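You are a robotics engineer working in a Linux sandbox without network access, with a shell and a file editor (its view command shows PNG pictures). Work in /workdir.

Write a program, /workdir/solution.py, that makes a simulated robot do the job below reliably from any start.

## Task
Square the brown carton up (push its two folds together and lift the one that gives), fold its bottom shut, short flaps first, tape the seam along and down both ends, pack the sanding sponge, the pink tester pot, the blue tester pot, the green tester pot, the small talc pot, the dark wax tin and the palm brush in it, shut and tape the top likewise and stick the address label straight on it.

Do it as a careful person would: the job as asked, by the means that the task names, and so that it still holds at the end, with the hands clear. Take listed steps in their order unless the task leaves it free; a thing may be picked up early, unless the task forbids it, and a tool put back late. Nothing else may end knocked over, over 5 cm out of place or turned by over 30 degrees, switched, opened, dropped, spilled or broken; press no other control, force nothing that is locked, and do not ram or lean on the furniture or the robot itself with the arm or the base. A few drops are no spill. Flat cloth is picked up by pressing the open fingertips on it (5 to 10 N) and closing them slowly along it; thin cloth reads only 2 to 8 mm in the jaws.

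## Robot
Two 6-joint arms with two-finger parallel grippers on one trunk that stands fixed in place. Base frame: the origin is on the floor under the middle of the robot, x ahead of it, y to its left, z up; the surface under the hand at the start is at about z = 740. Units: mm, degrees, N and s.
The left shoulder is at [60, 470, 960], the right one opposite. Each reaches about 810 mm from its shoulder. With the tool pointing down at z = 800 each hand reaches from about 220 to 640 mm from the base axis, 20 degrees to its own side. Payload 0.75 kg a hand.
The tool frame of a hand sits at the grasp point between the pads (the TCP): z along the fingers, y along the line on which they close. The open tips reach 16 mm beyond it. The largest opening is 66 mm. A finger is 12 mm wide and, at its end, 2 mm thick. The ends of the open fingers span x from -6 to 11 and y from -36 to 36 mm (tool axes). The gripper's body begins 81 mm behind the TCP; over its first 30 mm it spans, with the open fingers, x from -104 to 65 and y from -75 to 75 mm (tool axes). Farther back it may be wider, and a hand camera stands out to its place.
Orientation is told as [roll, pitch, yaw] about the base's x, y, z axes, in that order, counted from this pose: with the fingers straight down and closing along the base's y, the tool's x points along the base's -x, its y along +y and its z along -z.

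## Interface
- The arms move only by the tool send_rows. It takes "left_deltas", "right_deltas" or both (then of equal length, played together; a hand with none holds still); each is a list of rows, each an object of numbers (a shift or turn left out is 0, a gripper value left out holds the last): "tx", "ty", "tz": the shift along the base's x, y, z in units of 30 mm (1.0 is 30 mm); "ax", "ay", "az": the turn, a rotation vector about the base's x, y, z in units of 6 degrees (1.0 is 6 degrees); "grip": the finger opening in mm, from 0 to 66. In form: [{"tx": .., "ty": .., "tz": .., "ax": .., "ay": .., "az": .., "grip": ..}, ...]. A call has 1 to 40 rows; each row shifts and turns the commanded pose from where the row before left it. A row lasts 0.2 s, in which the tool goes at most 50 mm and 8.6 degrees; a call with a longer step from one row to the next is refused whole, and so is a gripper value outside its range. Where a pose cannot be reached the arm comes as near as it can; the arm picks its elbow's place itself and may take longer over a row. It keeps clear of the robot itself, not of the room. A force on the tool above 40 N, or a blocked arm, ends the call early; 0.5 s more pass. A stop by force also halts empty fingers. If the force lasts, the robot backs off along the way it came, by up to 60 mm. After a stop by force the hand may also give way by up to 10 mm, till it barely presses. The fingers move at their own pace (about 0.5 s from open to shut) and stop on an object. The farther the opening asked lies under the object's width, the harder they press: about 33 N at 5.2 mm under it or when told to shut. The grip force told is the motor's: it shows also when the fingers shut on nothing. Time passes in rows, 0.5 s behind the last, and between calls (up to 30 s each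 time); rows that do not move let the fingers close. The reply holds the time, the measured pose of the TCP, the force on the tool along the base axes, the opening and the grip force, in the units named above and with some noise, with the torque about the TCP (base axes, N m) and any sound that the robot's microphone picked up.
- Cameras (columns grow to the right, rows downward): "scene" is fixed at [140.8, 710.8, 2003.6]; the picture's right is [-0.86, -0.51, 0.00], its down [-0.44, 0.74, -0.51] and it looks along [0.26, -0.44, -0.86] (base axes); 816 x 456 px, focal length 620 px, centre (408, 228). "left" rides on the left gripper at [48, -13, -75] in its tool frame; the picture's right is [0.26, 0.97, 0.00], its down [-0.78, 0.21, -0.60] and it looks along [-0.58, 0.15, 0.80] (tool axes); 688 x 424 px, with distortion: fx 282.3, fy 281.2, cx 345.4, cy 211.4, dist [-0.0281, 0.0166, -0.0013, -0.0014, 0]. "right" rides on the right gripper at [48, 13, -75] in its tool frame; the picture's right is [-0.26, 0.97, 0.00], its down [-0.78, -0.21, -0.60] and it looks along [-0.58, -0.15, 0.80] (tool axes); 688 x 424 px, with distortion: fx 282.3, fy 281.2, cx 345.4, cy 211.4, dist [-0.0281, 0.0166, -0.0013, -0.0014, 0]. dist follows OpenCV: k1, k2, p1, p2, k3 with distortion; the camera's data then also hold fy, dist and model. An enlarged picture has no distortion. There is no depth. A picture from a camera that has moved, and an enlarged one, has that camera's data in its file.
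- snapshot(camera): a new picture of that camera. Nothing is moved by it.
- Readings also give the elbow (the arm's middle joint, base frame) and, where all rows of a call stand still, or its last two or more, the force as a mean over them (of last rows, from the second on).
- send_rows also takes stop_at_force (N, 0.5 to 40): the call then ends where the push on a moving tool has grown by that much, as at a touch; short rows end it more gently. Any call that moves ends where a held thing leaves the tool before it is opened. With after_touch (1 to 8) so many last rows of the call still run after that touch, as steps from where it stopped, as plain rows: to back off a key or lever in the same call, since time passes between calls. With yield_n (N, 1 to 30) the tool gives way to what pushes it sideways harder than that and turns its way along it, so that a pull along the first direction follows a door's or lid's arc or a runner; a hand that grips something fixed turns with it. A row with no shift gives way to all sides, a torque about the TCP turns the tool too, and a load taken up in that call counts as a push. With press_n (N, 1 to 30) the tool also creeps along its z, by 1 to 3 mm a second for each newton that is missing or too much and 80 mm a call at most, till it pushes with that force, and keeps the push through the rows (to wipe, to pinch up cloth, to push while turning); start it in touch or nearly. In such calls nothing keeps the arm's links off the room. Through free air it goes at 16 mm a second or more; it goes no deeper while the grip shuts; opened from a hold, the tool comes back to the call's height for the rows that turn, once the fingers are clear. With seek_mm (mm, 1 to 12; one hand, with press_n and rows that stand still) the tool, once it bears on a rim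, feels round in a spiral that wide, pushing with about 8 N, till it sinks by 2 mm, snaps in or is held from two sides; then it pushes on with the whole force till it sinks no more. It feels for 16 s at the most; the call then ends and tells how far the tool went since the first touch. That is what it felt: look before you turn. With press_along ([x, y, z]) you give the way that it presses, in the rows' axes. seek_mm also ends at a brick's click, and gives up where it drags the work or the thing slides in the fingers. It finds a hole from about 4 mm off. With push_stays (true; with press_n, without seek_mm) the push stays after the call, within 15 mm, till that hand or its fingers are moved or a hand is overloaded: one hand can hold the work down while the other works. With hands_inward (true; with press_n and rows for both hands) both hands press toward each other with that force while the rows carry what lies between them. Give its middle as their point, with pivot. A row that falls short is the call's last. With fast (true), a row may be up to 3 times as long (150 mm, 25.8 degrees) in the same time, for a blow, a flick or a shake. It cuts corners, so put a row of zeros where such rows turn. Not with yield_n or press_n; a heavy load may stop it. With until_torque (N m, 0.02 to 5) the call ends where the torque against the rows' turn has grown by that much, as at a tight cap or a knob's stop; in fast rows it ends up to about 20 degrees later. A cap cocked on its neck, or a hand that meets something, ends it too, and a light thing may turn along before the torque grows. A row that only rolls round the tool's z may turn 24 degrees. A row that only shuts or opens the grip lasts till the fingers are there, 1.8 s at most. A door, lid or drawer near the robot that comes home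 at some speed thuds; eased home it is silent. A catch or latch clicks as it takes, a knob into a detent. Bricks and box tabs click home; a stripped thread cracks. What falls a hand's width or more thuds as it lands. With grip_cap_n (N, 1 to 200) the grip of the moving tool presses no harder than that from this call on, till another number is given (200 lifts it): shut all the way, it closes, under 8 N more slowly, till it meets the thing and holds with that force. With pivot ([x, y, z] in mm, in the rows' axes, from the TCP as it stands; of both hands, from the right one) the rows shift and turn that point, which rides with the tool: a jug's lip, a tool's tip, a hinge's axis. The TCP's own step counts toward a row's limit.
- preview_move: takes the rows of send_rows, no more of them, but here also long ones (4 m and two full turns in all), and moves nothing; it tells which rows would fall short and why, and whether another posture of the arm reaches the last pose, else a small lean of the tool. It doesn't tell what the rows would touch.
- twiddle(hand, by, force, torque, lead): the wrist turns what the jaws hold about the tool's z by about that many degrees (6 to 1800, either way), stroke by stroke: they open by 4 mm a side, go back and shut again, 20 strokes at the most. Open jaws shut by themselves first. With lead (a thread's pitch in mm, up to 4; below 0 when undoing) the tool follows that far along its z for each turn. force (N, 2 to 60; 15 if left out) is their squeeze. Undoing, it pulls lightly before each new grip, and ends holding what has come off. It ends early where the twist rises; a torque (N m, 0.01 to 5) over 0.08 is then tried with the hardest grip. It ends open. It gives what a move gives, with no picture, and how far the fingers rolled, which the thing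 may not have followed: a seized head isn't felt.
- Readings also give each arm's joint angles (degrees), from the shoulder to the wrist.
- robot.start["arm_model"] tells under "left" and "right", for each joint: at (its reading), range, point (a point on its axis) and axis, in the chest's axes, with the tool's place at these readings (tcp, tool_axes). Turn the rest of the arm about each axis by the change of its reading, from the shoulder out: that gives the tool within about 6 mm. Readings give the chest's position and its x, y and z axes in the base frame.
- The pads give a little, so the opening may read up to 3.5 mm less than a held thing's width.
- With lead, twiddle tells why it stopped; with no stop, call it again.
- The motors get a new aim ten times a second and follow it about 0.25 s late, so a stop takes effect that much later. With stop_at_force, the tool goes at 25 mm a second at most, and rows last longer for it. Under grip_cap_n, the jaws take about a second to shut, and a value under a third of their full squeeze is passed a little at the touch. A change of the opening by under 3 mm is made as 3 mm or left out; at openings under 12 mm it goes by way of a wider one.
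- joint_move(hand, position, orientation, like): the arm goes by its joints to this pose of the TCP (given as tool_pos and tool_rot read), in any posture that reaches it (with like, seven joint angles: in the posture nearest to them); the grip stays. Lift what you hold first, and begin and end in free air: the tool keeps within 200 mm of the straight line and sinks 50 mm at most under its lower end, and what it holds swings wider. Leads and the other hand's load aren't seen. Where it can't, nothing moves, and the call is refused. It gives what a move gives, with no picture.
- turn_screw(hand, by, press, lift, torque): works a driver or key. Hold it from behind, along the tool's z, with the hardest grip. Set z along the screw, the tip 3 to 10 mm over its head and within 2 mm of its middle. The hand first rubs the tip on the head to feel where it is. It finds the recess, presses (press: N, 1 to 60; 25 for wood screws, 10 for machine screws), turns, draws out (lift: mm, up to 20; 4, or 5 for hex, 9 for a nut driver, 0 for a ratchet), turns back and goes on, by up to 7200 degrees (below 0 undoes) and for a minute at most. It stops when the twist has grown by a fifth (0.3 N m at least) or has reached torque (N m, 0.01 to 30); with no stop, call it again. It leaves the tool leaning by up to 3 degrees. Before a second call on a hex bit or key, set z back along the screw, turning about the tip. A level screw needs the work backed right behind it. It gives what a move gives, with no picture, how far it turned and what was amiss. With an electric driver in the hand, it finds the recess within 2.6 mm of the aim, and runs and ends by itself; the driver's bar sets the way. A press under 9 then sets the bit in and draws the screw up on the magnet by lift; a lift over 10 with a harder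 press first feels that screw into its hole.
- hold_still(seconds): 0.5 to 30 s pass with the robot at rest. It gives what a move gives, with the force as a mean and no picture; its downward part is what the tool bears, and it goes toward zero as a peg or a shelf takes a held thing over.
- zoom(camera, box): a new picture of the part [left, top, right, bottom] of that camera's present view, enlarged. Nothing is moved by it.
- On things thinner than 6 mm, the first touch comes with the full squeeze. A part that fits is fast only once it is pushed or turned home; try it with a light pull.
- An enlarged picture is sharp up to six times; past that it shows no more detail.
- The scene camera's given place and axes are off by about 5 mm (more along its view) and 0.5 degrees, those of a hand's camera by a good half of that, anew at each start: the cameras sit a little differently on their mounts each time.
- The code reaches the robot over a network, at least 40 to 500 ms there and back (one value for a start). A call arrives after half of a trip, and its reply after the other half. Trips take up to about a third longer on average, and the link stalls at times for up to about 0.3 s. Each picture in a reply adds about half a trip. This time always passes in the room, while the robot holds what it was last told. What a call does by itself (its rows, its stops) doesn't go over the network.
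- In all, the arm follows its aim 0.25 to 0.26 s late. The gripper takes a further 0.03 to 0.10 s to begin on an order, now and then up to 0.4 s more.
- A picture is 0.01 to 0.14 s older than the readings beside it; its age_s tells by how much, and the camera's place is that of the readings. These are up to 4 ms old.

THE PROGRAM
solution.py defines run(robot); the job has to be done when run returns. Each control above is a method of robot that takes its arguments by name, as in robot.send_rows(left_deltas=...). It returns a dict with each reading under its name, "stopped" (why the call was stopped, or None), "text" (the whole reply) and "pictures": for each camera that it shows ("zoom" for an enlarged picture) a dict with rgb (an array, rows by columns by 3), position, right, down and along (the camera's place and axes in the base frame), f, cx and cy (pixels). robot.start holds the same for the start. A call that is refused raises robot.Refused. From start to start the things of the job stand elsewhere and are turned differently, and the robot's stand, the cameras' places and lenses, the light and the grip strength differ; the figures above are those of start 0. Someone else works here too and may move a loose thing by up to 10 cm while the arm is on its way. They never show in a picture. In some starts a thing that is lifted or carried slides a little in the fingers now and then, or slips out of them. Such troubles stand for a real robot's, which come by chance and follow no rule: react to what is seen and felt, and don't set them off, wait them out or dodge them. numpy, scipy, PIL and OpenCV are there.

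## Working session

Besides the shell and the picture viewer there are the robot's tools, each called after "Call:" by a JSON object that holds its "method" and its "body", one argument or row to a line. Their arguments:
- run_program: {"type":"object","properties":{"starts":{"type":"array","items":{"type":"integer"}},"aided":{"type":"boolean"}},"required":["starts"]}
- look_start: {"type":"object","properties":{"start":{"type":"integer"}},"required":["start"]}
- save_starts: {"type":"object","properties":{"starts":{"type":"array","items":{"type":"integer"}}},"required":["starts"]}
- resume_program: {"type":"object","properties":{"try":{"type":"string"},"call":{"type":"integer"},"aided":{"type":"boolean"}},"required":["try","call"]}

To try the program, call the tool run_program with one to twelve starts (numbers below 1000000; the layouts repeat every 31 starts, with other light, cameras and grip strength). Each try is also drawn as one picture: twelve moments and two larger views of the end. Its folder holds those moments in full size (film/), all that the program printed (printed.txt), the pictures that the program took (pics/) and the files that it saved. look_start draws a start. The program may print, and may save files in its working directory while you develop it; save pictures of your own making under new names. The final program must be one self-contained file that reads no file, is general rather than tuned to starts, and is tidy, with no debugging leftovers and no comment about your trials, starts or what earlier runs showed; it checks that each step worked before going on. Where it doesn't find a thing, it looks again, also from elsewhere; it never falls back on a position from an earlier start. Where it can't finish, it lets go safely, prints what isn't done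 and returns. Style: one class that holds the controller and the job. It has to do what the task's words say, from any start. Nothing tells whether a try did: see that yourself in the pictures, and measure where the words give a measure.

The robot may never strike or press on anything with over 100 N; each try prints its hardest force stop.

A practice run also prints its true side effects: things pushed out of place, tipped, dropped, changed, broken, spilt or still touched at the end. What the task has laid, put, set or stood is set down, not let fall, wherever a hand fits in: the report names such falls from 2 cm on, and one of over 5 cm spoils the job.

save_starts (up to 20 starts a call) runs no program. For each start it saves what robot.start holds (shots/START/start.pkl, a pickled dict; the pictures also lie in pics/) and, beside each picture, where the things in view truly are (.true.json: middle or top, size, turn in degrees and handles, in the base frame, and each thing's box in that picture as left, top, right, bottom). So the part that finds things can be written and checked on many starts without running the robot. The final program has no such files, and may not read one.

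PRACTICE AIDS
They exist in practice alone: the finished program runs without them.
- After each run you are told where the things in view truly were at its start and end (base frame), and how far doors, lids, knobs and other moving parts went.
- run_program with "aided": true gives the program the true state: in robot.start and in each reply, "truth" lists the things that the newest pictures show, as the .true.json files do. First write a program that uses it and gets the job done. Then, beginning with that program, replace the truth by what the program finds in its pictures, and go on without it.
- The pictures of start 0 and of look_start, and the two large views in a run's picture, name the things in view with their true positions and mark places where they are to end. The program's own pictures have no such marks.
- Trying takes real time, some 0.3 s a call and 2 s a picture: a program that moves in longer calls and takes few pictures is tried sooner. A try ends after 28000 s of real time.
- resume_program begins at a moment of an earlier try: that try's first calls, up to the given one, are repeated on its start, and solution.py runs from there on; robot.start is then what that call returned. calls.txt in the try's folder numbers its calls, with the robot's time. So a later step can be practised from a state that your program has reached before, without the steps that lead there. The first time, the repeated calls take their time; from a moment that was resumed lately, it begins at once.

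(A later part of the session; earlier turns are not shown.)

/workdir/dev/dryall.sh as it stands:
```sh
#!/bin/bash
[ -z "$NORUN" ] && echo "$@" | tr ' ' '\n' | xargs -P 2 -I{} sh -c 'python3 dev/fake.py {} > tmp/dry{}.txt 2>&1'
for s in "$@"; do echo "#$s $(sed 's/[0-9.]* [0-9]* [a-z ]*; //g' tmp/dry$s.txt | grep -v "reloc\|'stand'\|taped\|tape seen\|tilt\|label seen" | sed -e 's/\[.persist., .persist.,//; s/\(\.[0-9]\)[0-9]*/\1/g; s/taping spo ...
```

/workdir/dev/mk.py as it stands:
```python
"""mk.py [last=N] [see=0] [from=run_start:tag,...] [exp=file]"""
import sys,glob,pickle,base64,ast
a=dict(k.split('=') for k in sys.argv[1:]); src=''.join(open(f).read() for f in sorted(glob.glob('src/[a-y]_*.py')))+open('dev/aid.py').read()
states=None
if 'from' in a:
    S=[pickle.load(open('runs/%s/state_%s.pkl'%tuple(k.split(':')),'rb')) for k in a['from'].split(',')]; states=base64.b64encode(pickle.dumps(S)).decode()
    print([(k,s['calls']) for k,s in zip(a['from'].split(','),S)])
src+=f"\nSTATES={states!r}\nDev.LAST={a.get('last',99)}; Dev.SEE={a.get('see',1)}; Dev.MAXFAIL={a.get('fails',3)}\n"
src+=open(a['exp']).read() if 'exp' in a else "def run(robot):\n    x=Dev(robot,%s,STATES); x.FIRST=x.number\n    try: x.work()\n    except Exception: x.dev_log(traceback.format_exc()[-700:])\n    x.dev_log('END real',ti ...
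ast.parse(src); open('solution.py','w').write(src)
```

```bash
cd /workdir && ls && wc -l src/*.py && ls runs | tail -20
```

```text
dev
pics
runs
shots
solution.py
src
start0
tmp
   181 src/a_geometry.py
   152 src/b_poses.py
   224 src/c_vision.py
   176 src/d_find.py
   266 src/m_motion.py
   203 src/n_look.py
    61 src/o_plan.py
   306 src/p_fold.py
   176 src/q_tape.py
    35 src/r_turn.py
   168 src/s_pack.py
    92 src/t_label.py
    46 src/u_job.py
  2086 total
079_start9
080_start0
080_start1
080_start11
080_start13
080_start15
080_start19
080_start3
080_start4
080_start6
080_start9
081_start6
082_start0
082_start11
082_start13
082_start19
082_start3
082_start4
082_start6
082_start9
```

```bash
cd /workdir && cat src/a_geometry.py src/b_poses.py src/m_motion.py
```

```text
"""Squares up a flat carton, tapes its bottom, packs it, tapes its top and labels it.

Units are mm, degrees and N, in the base frame. A hand's pose is (fingertip position, axes).
The carton's frame lies in its middle: u along the seam, v across it, w from bottom to top.
"""
from collections import namedtuple
from contextlib import suppress
from functools import partial
from itertools import permutations, product

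import cv2
import numpy as np
from scipy.spatial.transform import Rotation

EX, EY, EZ = np.eye(3)
HANDS = ("left", "right")
SIDE = {"left": -1.0, "right": 1.0}
OTHER = {"left": "right", "right": "left"}
DOWN = np.diag([-1.0, 1.0, -1.0])
TABLE = 740.0

# The arms: sizes, joint ranges, and how the soft joints sag, stick and give (degrees, N m/rad).
SHOULDER = {"left": np.array([60.0, 470.0, 960.0]), "right": np.array([60.0, -470.0, 960.0])}
UPPER_ARM, FOREARM, HAND, TIP, CRANK = 305.9, 300.0, 216.0, 16.0, 11.25
LOWEST = np.array([-175.0, -104.0, 20.0, -175.0, -105.0, -175.0])
HIGHEST = np.array([175.0, 70.0, 178.0, 175.0, 126.0, 175.0])
SAG = np.array([0.0, -0.9, -0.55, 0.0, 0.13, 0.05])
PLAY = np.array([0.11, 0.66, 0.44, 0.2, 0.24, 0.26])
STIFFNESS = np.array([80.0, 235.0, 280.0, 60.0, 200.0, 40.0])


def cos_sin(degrees):
    return np.cos(np.radians(degrees)), np.sin(np.radians(degrees))


def norm(vector):
    return float(np.linalg.norm(vector))


def unit(vector):
    return np.asarray(vector, float) / norm(vector)


def wrap(degrees, period=360.0):
    return (degrees + period / 2) % period - period / 2


def turn(vector):
    """The rotation with this rotation vector (degrees)."""
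    return cv2.Rodrigues(np.radians(np.asarray(vector, float)))[0]


def turn_vector(rotation):
    return np.degrees(Rotation.from_matrix(rotation).as_rotvec())


def about_y(degrees):
    c, s = cos_sin(degrees)
    return np.array([[c, 0, s], [0, 1, 0], [-s, 0, c]])


def about_z(degrees):
    c, s = cos_sin(degrees)
    return np.array([[c, -s, 0], [s, c, 0], [0, 0, 1]])


def heading(degrees):
    return np.array([*cos_sin(degrees), 0.0])


def bearing(vector):
    return float(np.degrees(np.arctan2(vector[1], vector[0])))


def at_height(point, z):
    return np.array([point[0], point[1], z], float)


def axes(z, x):
    """Axes whose z is given and whose x is as near to the given one as can be."""
    z = unit(z)
    x = unit(x - z * (x @ z))
    return np.column_stack([x, np.cross(z, x), z])


def leaning(toward, degrees):
    """Fingers that point down and, by so many degrees, toward a level direction."""
    c, s = cos_sin(degrees)
    return -EZ * c + toward * s


def shifted(pose, by):
    return (pose[0] + by, *pose[1:])


def shifted_way(way, by):
    return {hand: shifted(pose, by) for hand, pose in way.items()}


def backed(pose, distance):
    return shifted(pose, -pose[1][:, 2] * distance)


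def chain(hand, q):
    """Fingertip, tool axes, elbow, wrist and the six joint axes at the angles q."""
    s = SIDE[hand]
    base = about_z(s * q[0])
    elbow = SHOULDER[hand] + base @ about_y(q[1] + CRANK)[:, 2] * UPPER_ARM
    forearm = base @ about_y(q[1] + q[2])
    wrist = elbow + forearm[:, 2] * FOREARM
    rolled = forearm @ about_z(s * q[3])
    tool = rolled @ about_y(q[4]) @ about_z(s * q[5])
    joints = np.array([s * EZ, base[:, 1], base[:, 1], s * forearm[:, 2], rolled[:, 1], s * tool[:, 2]])
    return wrist + tool[:, 2] * HAND, tool, elbow, wrist, joints


def forward(hand, q):
    return chain(hand, q)[:2]


def joint_torques(hand, q, force, point=None):
    """What the joints bear (N m) when the tool pushes with this force at its tip or at a point."""
    tip, _, elbow, wrist, joints = chain(hand, q)
    levers = (tip if point is None else point) - np.array([SHOULDER[hand]] * 2 + [elbow] + [wrist] * 3)
    return np.sum(joints * np.cross(levers, force), axis=1) / 1000


def postures(hand, pose):
    """The two sets of joint angles for a pose; out of reach, those of the stretched arm."""
    s = SIDE[hand]
    wrist = pose[0] - pose[1][:, 2] * HAND - SHOULDER[hand]
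    swivel = bearing(wrist)
    bend = np.arccos(np.clip((wrist @ wrist - UPPER_ARM**2 - FOREARM**2) / (2 * UPPER_ARM * FOREARM), -1, 0.995))
    lift = np.arctan2(norm(wrist[:2]), wrist[2]) - np.arctan2(FOREARM * np.sin(bend), UPPER_ARM + FOREARM * np.cos(bend))
    lift, bend = np.degrees(lift), np.degrees(bend)
    rest = (about_z(swivel) @ about_y(lift + bend)).T @ pose[1]
    pitch = np.degrees(np.arccos(np.clip(rest[2, 2], -1, 1)))
    roll, spin = bearing(rest[:, 2]), bearing([-rest[2, 0], rest[2, 1]])
    arm = [s * swivel, lift - CRANK, bend + CRANK]
    return [np.array(arm + [s * roll, pitch, s * spin]),
            np.array(arm + [wrap(s * roll + 180), -pitch, wrap(s * spin + 180)])]


def inverse(hand, pose, near):
    """The joint angles for a pose that lie nearest to the given ones."""
    both = postures(hand, pose)
    for q in both:
        q[[3, 5]] = near[[3, 5]] + wrap(q[[3, 5]] - near[[3, 5]])
    return min(both, key=lambda q: np.abs(q - near).sum())


def margin(q):
    """Degrees to the nearest end of a joint's range."""
    return float(np.minimum(q - LOWEST, HIGHEST - q).min())


def reach(hand, pose):
    return max(margin(q) for q in postures(hand, pose))


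def between(a, b, share):
    """The pose (with its force) part of the way from a to b."""
    return (a[0] + (b[0] - a[0]) * share, turn(turn_vector(b[1] @ a[1].T) * share) @ a[1], a[2] + (b[2] - a[2]) * share)


def margin_along(hand, q, poses):
    """The least margin on the straight way through poses, begun at the angles q."""
    least = margin(q)
    for a, b in zip(poses, poses[1:]):
        for share in (0.25, 0.5, 0.75, 1.0):
            q = inverse(hand, between((*a[:2], 0.0), (*b[:2], 0.0), share), q)
            least = min(least, margin(q))
    return least


def row_between(a, b):
    """The row that takes the command from one fingertip pose to another."""
    shift = ((b[0] - b[1][:, 2] * TIP) - (a[0] - a[1][:, 2] * TIP)) / 30
    spin = turn_vector(b[1] @ a[1].T) / 6
    return np.concatenate([shift, spin])



# The carton: half its length and width, its flaps, and the height of its rim bottom up and upright.
HALF_LENGTH, HALF_WIDTH, HALF_HEIGHT, FLAP = 120.0, 85.0, 55.5, 85.0
LYING, INVERTED, UPRIGHT = TABLE, 936.5, 854.5
CORNER = np.array([HALF_LENGTH + 3, HALF_WIDTH + 3])

# Balls that cover a hand (x, y, z from the fingertip, radius), and the robot's deck as a block.
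HAND_BALLS = np.array([(0, -33, -6, 6), (0, 33, -6, 6), (0, -38, -40, 13), (0, 38, -40, 13), (0, -40, -75, 20), (0, 40, -75, 20),
                       (0, -55, -112, 22), (0, 55, -112, 22), (0, 0, -115, 28), (52, 0, -100, 24), (-72, 0, -138, 32),
                       (0, 0, -165, 45), (0, 0, -216, 45)], float)
DECK = (np.array([-135.0, 0.0, 593.0]), np.eye(3), np.array([300.0, 800.0, 300.0]))


def arm_balls(hand, q, carried=()):
    """Centres and radii of balls that cover forearm, hand and what it carries."""
    tip, tool, elbow, wrist, _ = chain(hand, q)
    balls = np.vstack([HAND_BALLS, *carried])
    forearm = [wrist + (elbow - wrist) * share for share in (0.2, 0.4, 0.6, 0.8, 1.0)]
    return np.vstack([tip + balls[:, :3] @ tool.T, forearm]), np.concatenate([balls[:, 3], [40.0] * 5])


def block_distance(points, block):
    centre, frame, half = block
    beyond = np.abs((points - centre) @ frame) - half
    return np.linalg.norm(np.maximum(beyond, 0), axis=1) + np.minimum(beyond.max(axis=1), 0)


def level_axes(yaw):
    return heading(yaw), heading(yaw + 90)


def tilted(along, across, lean_along, lean_across, camera):
    """Axes of a hand whose jaws close across, with its body leant along and across by so many degrees."""
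    upright = axes(leaning(-along, lean_along), camera * along)
    return turn(np.cross(EZ, across) * lean_across) @ upright


def reaching(hand, tip, lean):
    """Axes of a hand whose body leans toward its shoulder, with its camera toward the robot."""
    return axes(leaning(unit(at_height(tip - SHOULDER[hand], 0)), lean), -EX)


def stand_grip(centre, yaw, tipped, tilt=32.0, splay=0.0, back=0.0, depth=36.0):
    """Both hands on the short flaps that face the robot, the lying carton being tipped up so far."""
    u, v = level_axes(yaw)
    body = turn(-u * tipped)
    fingers = leaning(v, 90 - tilt)
    poses = {}
    for hand in HANDS:
        flap = about_z(SIDE[hand] * splay)
        tip = SIDE[hand] * 122 * u - 52 * v + 5 * EZ + flap @ (-(FLAP - depth) * v - fingers * back)
        poses[hand] = (centre + body @ tip, body @ flap @ axes(fingers, -EZ))
    return poses


def short_flap_grip(rim, yaw, hand, fold, lean, radius=50.0):
    """A hand that holds the short flap on its side from above, folded inward so far."""
    u, v = level_axes(yaw)
    flap = turn(-v * SIDE[hand] * fold)
    hinge = rim + SIDE[hand] * HALF_LENGTH * u - 3.5 * EZ
    return hinge + flap @ (EZ * radius + SIDE[hand] * 2 * u), flap @ axes(leaning(-v, lean), -v)


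def on_flap(hinge, inward, fold, radius, off=5.0):
    """The point so far off the outer face of a flap."""
    c, s = cos_sin(fold)
    return hinge + inward * (radius * s - off * c) + EZ * (radius * c + off * s)


def flap_force(inward, fold, radius):
    """The push that folds a long flap so far."""
    c, s = cos_sin(fold)
    return (inward * c - EZ * s) * (100 + 7.5 * fold) / radius


def by_finger(point, frame, outward, opening=66.0):
    """The pose at which the fingertip that lies toward outward is at the point."""
    across = frame[:, 1] * np.sign(frame[:, 1] @ outward)
    return point - across * opening / 2, frame


def corner_pinch(middle, turned, roll, tilt, force=0.0, off=0.0):
    """Both hands with two opposite corners between their open fingers, on a line through the middle that is turned so far."""
    line = heading(turned)
    poses = {}
    for hand in HANDS:
        inward = -SIDE[hand] * line
        frame = turn(np.cross(EZ, inward) * tilt) @ turn(line * roll) @ axes(inward, EZ)
        poses[hand] = (middle - inward * (norm(CORNER) - 22 + off), frame, inward * force)
    return poses


def gun_axes(travel, lean):
    """The tape gun on its roller, with its handle leant so far toward where it travels."""
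    c, s = cos_sin(lean)
    return np.column_stack([-EZ * c - travel * s, -travel * c + EZ * s, np.cross(EZ, travel)])


# The tape gun's frame lies in its roller: x away from the handle, y toward the roll, z up as it lies.
GUN_HOLD = (np.array([-176.0, 33.0, -28.0]), axes(np.array([np.sin(0.7), 0, -np.cos(0.7)]), EX))
GUN_SLIDE = (np.array([-195.0, 33.0, -20.0]), axes(leaning(EX, 8), EX))
GUN_NEAREST = 546.0
GUN_WEIGHT = (4.0, np.array([-120.0, 50.0, 0.0]))
GUN_BALLS = np.array([(0, 0, 0, 28), (-50, 25, 0, 35), (-107, 60, 0, 62), (-220, 33, 0, 18), (-285, 33, 0, 18)], float)
GUN_ROLL, GUN_HANDLE = np.array([-107.5, 60.0, 0.0]), np.array([-230.4, 32.0, -4.0])
ROLLER, ROLLER_HEIGHT = 12.5, 771.0


def gun_balls(hold):
    """Balls that cover the gun, as seen from the fingertips that hold it."""
    return np.column_stack([(GUN_BALLS[:, :3] - hold[0]) @ hold[1], GUN_BALLS[:, 3]])


def viewing(hand, eye, target, side):
    """The pose at which a hand's camera, on the given side of the hand, sees the target above the fingers."""
    sight = np.array([-0.30, -0.07 * SIDE[hand], 1.0])
    frame = axes(target - eye, side) @ axes(sight, EX).T
    return eye - frame @ np.array([48.0, 13.0 * SIDE[hand], -75.0 - TIP]), frame


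# The goods: width and height, and how each goes in. The tall ones stay in the middle, clear of the short flaps' arcs.
# place and entry are (u, v); camera is the hand camera's bearing from u; the hand leans toward it and tilts toward the middle.
Good = namedtuple("Good", "width height hue strength banded place entry camera lean tilt")
GOODS = {"sanding sponge": Good(50.0, 25.0, None, 0, True, (87, -34), (66, -32), 90, 12, 27),
         "pink tester pot": Good(44.0, 44.0, 22, 0.2, True, (20, -55), (20, -38), 180, 15, 20),
         "blue tester pot": Good(44.0, 44.0, -127, 0.2, True, (20, 55), (20, 38), 180, 15, 20),
         "green tester pot": Good(44.0, 44.0, 111, 0.11, True, (20, 0), (-26, 0), 180, 12, 0),
         "small talc pot": Good(52.0, 44.0, -14, 0.09, True, (-21, -30), (-30, -30), 180, 6, 12),
         "dark wax tin": Good(54.0, 26.0, 45, 0.3, True, (85, 50), (80, 44), 0, -29, 24),
         "palm brush": Good(38.0, 43.0, 59, 0.35, False, (-19, 31), (-32, 31), 180, 6, 12)}
FLOOR, BITE, SPONGE_OFFSET = 747.0, 19.0, 24.0
LABEL_HALF, LABEL_HEIGHT = 57.0, 815.0


def label_grip(nip, yaw, pitch, slant):
    """The right hand with one finger over and one under a label that points along yaw and so far down; it comes in at a slant."""
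    return nip, axes(leaning(heading(yaw), 90 - pitch), heading(yaw - 90)) @ about_y(slant)


def dab(tip, force=0.0):
    """The left hand's shut fingertips pressing down on a point."""
    return {"left": (tip, reaching("left", tip, 42), -force * EZ)}


def upright_block(middle, yaw, half_length, half_width, top):
    return at_height(middle, TABLE), about_z(yaw), np.array([half_length, half_width, top - TABLE])


def block_round(solids, frame):
    corners = np.vstack(solids) @ frame
    return frame @ (corners.min(axis=0) + corners.max(axis=0)) / 2, frame, np.ptp(corners, axis=0) / 2


class Mishap(Exception):
    """A step did not come off."""


class Blocked(Mishap):
    """The robot would not go where it was sent."""


class CartonPacker:
    """Controller and job."""

    def __init__(self, robot):
        self.robot = robot
        self.reading = robot.start
        self.errors = {"scene": np.zeros(6), "left": np.zeros(12), "right": np.zeros(12)}
        self.way = {hand: np.zeros(6) for hand in HANDS}
        self.load = {hand: None for hand in HANDS}
        self.lever = {hand: np.zeros(3) for hand in HANDS}
        self.carried = {hand: [] for hand in HANDS}
        self.blocks = {"deck": DECK, "goods": upright_block(500 * EX, 0, 600, 900, 800), "back": upright_block(900 * EX, 0, 380, 900, 1030)}
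        self.force = {hand: np.zeros(3) for hand in HANDS}
        self.goal, self.aim, self.sounds, self.doubts = {}, {}, [], []
        self.carton = self.gun = self.label = self.leaflet = self.bench = None
        self.gun_home = self.gun_rest = self.set_down = None
        self.goods, self.gun_hold = {}, GUN_HOLD
        for hand in HANDS:
            self.adopt(hand)
        self.overview = self.shot_in(robot.start, "scene")

    # ---- Readings and motion ----

    def read_angles(self, hand, reply):
        reading = reply if hand + "_tool_pos" in reply else self.reading
        tool = Rotation.from_euler("xyz", reading[hand + "_tool_rot"], degrees=True).as_matrix() @ DOWN
        tip = np.array(reading[hand + "_tool_pos"]) + tool[:, 2] * TIP
        told = np.delete(np.array(reading[hand + "_joint angles"], float), 2)
        exact = inverse(hand, (tip, tool), told)
        return exact if np.abs(exact - told).max() < 0.3 else told

    def angles(self, hand):
        return self.read_angles(hand, self.reading) + self.errors[hand][6:]

    def pose(self, hand):
        return forward(hand, self.angles(hand))

    def planned(self, hand):
        return forward(hand, self.goal[hand])

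    def gap(self, hand):
        return self.reading[hand + "_finger_gap"]

    def command(self, hand):
        """The pose to ask for so that the soft arm comes to rest at its goal, pushing as wanted."""
        q = self.goal[hand]
        tip, tool = forward(hand, q)
        torque = joint_torques(hand, q, self.force[hand], tip + tool @ self.lever[hand])
        if self.load[hand] is not None:
            weight, place = self.load[hand]
            torque += joint_torques(hand, q, EZ * weight, tip + tool @ place)
        asked = q - self.errors[hand][6:] + SAG + PLAY * self.way[hand] + np.degrees(torque / STIFFNESS)
        return forward(hand, np.clip(asked, LOWEST + 1.5, HIGHEST - 1.5))

    def adopt(self, hand):
        """Takes the place where the arm stands as its goal."""
        self.goal[hand] = self.angles(hand)
        self.aim[hand] = forward(hand, self.read_angles(hand, self.reading)) if self.reading.get("stopped") else self.command(hand)
        self.force[hand] = np.zeros(3)

    def send(self, rows, grips=None, **options):
        """Plays rows (six numbers each) for one hand or both; tells whether they ran through."""
        count = len(next(iter(rows.values())))
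        for first in range(0, count, 40):
            deltas = {}
            for hand, own in rows.items():
                part = [dict(zip(("tx", "ty", "tz", "ax", "ay", "az"), map(float, row))) for row in own[first:first + 40]]
                if grips and hand in grips and first == 0:
                    part[0]["grip"] = float(grips[hand])
                deltas[hand + "_deltas"] = part
            self.reading = self.robot.send_rows(**deltas, **options)
            for line in self.reading["text"].splitlines():
                if line.startswith("heard:"):
                    self.sounds += line[6:].replace(",", " ").split()
            if self.reading["stopped"] or "out of reach" in self.reading["text"]:
                for hand in rows:
                    self.adopt(hand)
                return False
        return True

    def follow(self, steps, grips=None, rest=0, patience=1, exact=False, **options):
        """Leads the arms through steps, each {hand: (joint angles, force)}.

        After a bump it goes on more slowly, as often as it has patience. Unless it is to be exact, it leaves out steps that it can't reach.
        """
        bumps = 0
        for _ in range(5):
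            if self.send(self.rows_for(steps, rest, 1 + bumps), grips, **options) or "stop_at_force" in options:
                return
            stop, gaps = self.reading["stopped"], [max(np.abs(q - self.goal[hand]).max() for hand, (q, _) in step.items()) for step in steps]
            if not stop and gaps[-1] < 6:
                return
            if not stop and exact:
                break
            bumps += bool(stop) and "left the tool" not in stop
            if bumps > patience:
                raise Mishap(stop)
            steps = steps[min(np.argmin(gaps) + (0 if stop else 2), len(steps) - 1):]
        raise Blocked("an arm cannot get there")

    def rows_for(self, steps, rest, slowness):
        hands = [hand for hand in HANDS if hand in steps[0]]
        rows = {hand: [] for hand in hands}
        for step in steps:
            new = {}
            for hand in hands:
                q, self.force[hand] = step[hand]
                self.way[hand] = np.clip(self.way[hand] + (q - self.goal[hand]) / 0.3, -1, 1)
                self.goal[hand] = q
                aim = self.command(hand)
                new[hand], self.aim[hand] = row_between(self.aim[hand], aim), aim
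            parts = int(slowness**2 * max(max(norm(row[:3]) / 1.6, norm(row[3:]) / 1.4) for row in new.values())) + slowness
            for hand in hands:
                rows[hand] += [new[hand] / parts] * parts
        return {hand: own + [np.zeros(6)] * rest for hand, own in rows.items()}

    def move(self, *ways, step=25.0, grips=None, rest=0, **options):
        """Moves in straight lines through ways, each {hand: (tip, axes[, force to push with])}."""
        hands = [hand for hand in HANDS if any(hand in way for way in ways)]
        here = {hand: (*self.planned(hand), self.force[hand]) for hand in hands}
        q = {hand: self.goal[hand] for hand in hands}
        steps = []
        for way in ways:
            there = {hand: (*way[hand], np.zeros(3))[:3] if hand in way else here[hand] for hand in hands}
            count = max(max(norm(there[hand][0] - here[hand][0]) / step, norm(there[hand][2] - here[hand][2]) / min(step / 2, 4),
                            norm(turn_vector(there[hand][1] @ here[hand][1].T)) / min(7.0, 2 + step / 5)) for hand in hands)
            count = int(count) + 1
            for k in range(1, count + 1):
                steps.append({})
                for hand in hands:
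                    pose = between(here[hand], there[hand], k / count)
                    q[hand] = inverse(hand, pose, q[hand])
                    steps[-1][hand] = (q[hand], pose[2])
            here = there
        self.follow(steps, grips, rest, **options)

    def shift(self, step=25.0, **by):
        self.move({hand: shifted(self.planned(hand), vector) for hand, vector in by.items()}, step=step)

    def settle(self, *hands, tries=2, within=2.0):
        """Takes out what free arms still miss their goals by."""
        for _ in range(tries):
            step = {}
            for hand in hands:
                (tip, tool), (wanted_tip, wanted_tool), aim = self.pose(hand), self.planned(hand), self.aim[hand]
                if norm(tip - wanted_tip) > within or norm(turn_vector(tool @ wanted_tool.T)) > 1.0:
                    self.aim[hand] = (aim[0] + tip - wanted_tip, tool @ wanted_tool.T @ aim[1])
                    self.way[hand] = np.clip(self.way[hand] + (self.goal[hand] - self.angles(hand)) / 0.3, -1, 1)
                    step[hand] = (self.goal[hand], self.force[hand])
            if not step or not self.send(self.rows_for([step], 0, 1)):
                return

    def touch_down(self, way):
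        """Lets the hands sink from just over these poses till they rest on the bench, which is then taken for their height."""
        self.move(*[shifted_way(way, 5 * EZ)] * 7, step=10, press_n=2, press_along=[0, 0, -1])
        for hand, pose in way.items():
            self.goal[hand], self.force[hand] = inverse(hand, pose, self.goal[hand]), -4 * EZ
            self.aim[hand] = self.command(hand)

    def bear(self, hand, most):
        """Follows up a push, by so much at the most, till it meets something; tells how far that was."""
        direction, gone = unit(self.force[hand]), 0.0
        for _ in range(4):
            given = min((self.pose(hand)[0] - self.planned(hand)[0]) @ direction, most - gone)
            if given < 3:
                break
            self.move({hand: (*shifted(self.planned(hand), direction * given), self.force[hand])}, step=4, rest=1)
            gone += given
        return gone

    def grip(self, cap=200, **openings):
        self.send({hand: [np.zeros(6)] * 3 for hand in openings}, openings, grip_cap_n=cap)

    def glide(self, *targets, grips=None):
        """Takes the arms straight through their joints' space to each of these sets of angles."""
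        here, steps = {hand: self.goal[hand] for hand in targets[0]}, []
        for there in targets:
            count = int(max(np.abs(there[hand] - here[hand]).max() for hand in there) / 7.5) + 1
            steps += [{hand: (here[hand] + (there[hand] - here[hand]) * k / count, np.zeros(3)) for hand in there}
                      for k in range(1, count + 1)]
            here = there
        self.follow(steps, grips, rest=1, exact=True)

    def clearances(self, angles):
        """How far the arms, at these angles, keep from each other and from each of the things around."""
        balls = {hand: arm_balls(hand, angles.get(hand, self.goal[hand]), self.carried[hand]) for hand in HANDS}
        (left, left_radii), (right, right_radii) = balls.values()
        centres, radii = (np.concatenate([balls[hand][k] for hand in angles]) for k in (0, 1))
        return {"arm": (np.linalg.norm(left[:, None] - right, axis=2) - left_radii[:, None] - right_radii).min(),
                **{name: (block_distance(centres, block) - radii).min() for name, block in self.blocks.items()}}

    def clearance(self, angles, *unheeded):
        return min(distance for name, distance in self.clearances(angles).items() if name not in unheeded)

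    def ease(self, hand, poses, posture=0, unheeded=("goods",)):
        """How well an arm takes these poses: the least of its joints' margins and its clearance."""
        q = postures(hand, poses[0])[posture]
        least = np.inf
        for pose in poses:
            q = inverse(hand, pose, q)
            least = min(least, margin(q) + 10, 1.5 * (q[2] - 32), self.clearance({hand: q}, *unheeded))
        return least

    def swing(self, poses, grips=None, posture=0):
        """Takes the hands through free air to poses, by a detour if need be."""
        start = {hand: self.goal[hand] for hand in poses}
        end = {hand: postures(hand, pose)[posture] for hand, pose in poses.items()}

        def aside(angles, lift, pull):
            moved = {}
            for hand, q in angles.items():
                tip, tool = forward(hand, q)
                home = unit(at_height(SHOULDER[hand] + 200 * EX - tip, 0) + EY * SIDE[OTHER[hand]])
                moved[hand] = np.clip(inverse(hand, (tip + lift * EZ + pull * home, tool), q), LOWEST + 6, HIGHEST - 6)
            return moved

        def distances(angles):
            return np.array(list(self.clearances(angles).values()))

        def room(route):
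            return min((distances({hand: a[hand] + (b[hand] - a[hand]) * share for hand in a}) - wanted).min()
                       for a, b in zip([start] + route, route) for share in np.linspace(0.1, 1, 10))

        wanted = np.minimum(20.0, np.minimum(distances(start), distances(end)) - 3)
        routes = [[end]] + [[aside(start, lift, pull), aside(end, lift, pull), end]
                            for lift, pull in ((50, 0), (50, 70), (110, 40), (20, 150), (110, 140), (180, 100), (180, 220))]
        route = next((route for route in routes if room(route) >= 0), None) or max(routes, key=room)
        self.dev_route(room(route), route, start, wanted)
        try:
            self.glide(*route, grips=grips)
        except Blocked:
            self.leave_way_to_robot(end)

    def hover_to_dab(self, point):
        way = dab(point + 60 * EZ)
        self.swing(way, {"left": 0}, posture=int(abs(postures("left", way["left"])[0][3]) > 90))

    def leave_way_to_robot(self, angles):
        """Has the robot find its own way to these joint angles, for one arm after the other."""
        for hand in list(angles) * 2:
            if hand in angles:
                self.goal[hand], before = angles[hand], self.goal[hand]
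                tip, tool = aim = self.command(hand)
                try:
                    self.reading = self.robot.joint_move(
                        hand=hand, position=(tip - TIP * tool[:, 2]).tolist(), like=np.insert(angles[hand], 2, 0).tolist(),
                        orientation=Rotation.from_matrix(tool @ DOWN).as_euler("xyz", degrees=True).tolist())
                except self.robot.Refused:
                    self.goal[hand] = before
                    continue
                self.aim[hand] = aim
                if self.reading["stopped"] or np.abs(self.angles(hand) - angles.pop(hand)).max() > 15:
                    self.adopt(hand)
                    raise Blocked("an arm has not got there")
        if angles:
            raise Blocked("there is no way there")
```

```bash
cd /workdir && python3 dev/mk.py sec=2300 fails=5 && (time dev/dryall.sh 0 5 7 19) 2>&1 | tail -60
```

```text
#0  321 ts 420 -50 -35 30.0| 862 ts 450 -50 -30 32.3|1021 lp (25, -10, -30.0) 15.4|END 1142.9 |
#5  260 ts 380 0 -30 14.7| 845 ts 440 10 -30 19.4| 851 !! limit right [ 37. 53.9 19.8 20. 113.1 73.8] ['seal', 'shut_long_flaps', 'take_long_flaps', 'move']|1004 lp (25, -20, -30.0) 11.2|END 1126.2 |
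#7  296 ts 420 20 -30 -13.7| 302 !! limit right [ 39.1 52.6 17. 20.9 116.3 77.4] ['seal', 'shut_long_flaps', 'take_long_flaps', 'move']| 361 !! limit right [ 35.8 42.7 19.4 16.8 70.6 -24.7] ['persist', 'seal', 'tape', 'move']| 410 !! limit right [ 83.9 43.2 17. -34.9 77.3 6.4] ['persist', 'seal', 'tape', 'move']| 853 ts 450 20 -30 3.9| 859 !! limit right [ 37.2 58.2 17. 19.8 111.6 73.5] ['seal', 'shu
#19  415 ts 380 -20 -30 29.8| 994 ts 420 -30 -35 12.7|1155 lp (46, -15, -35.0) 2.4|END 1305.0 |

real	0m18.083s
user	0m33.480s
sys	0m0.525s
```

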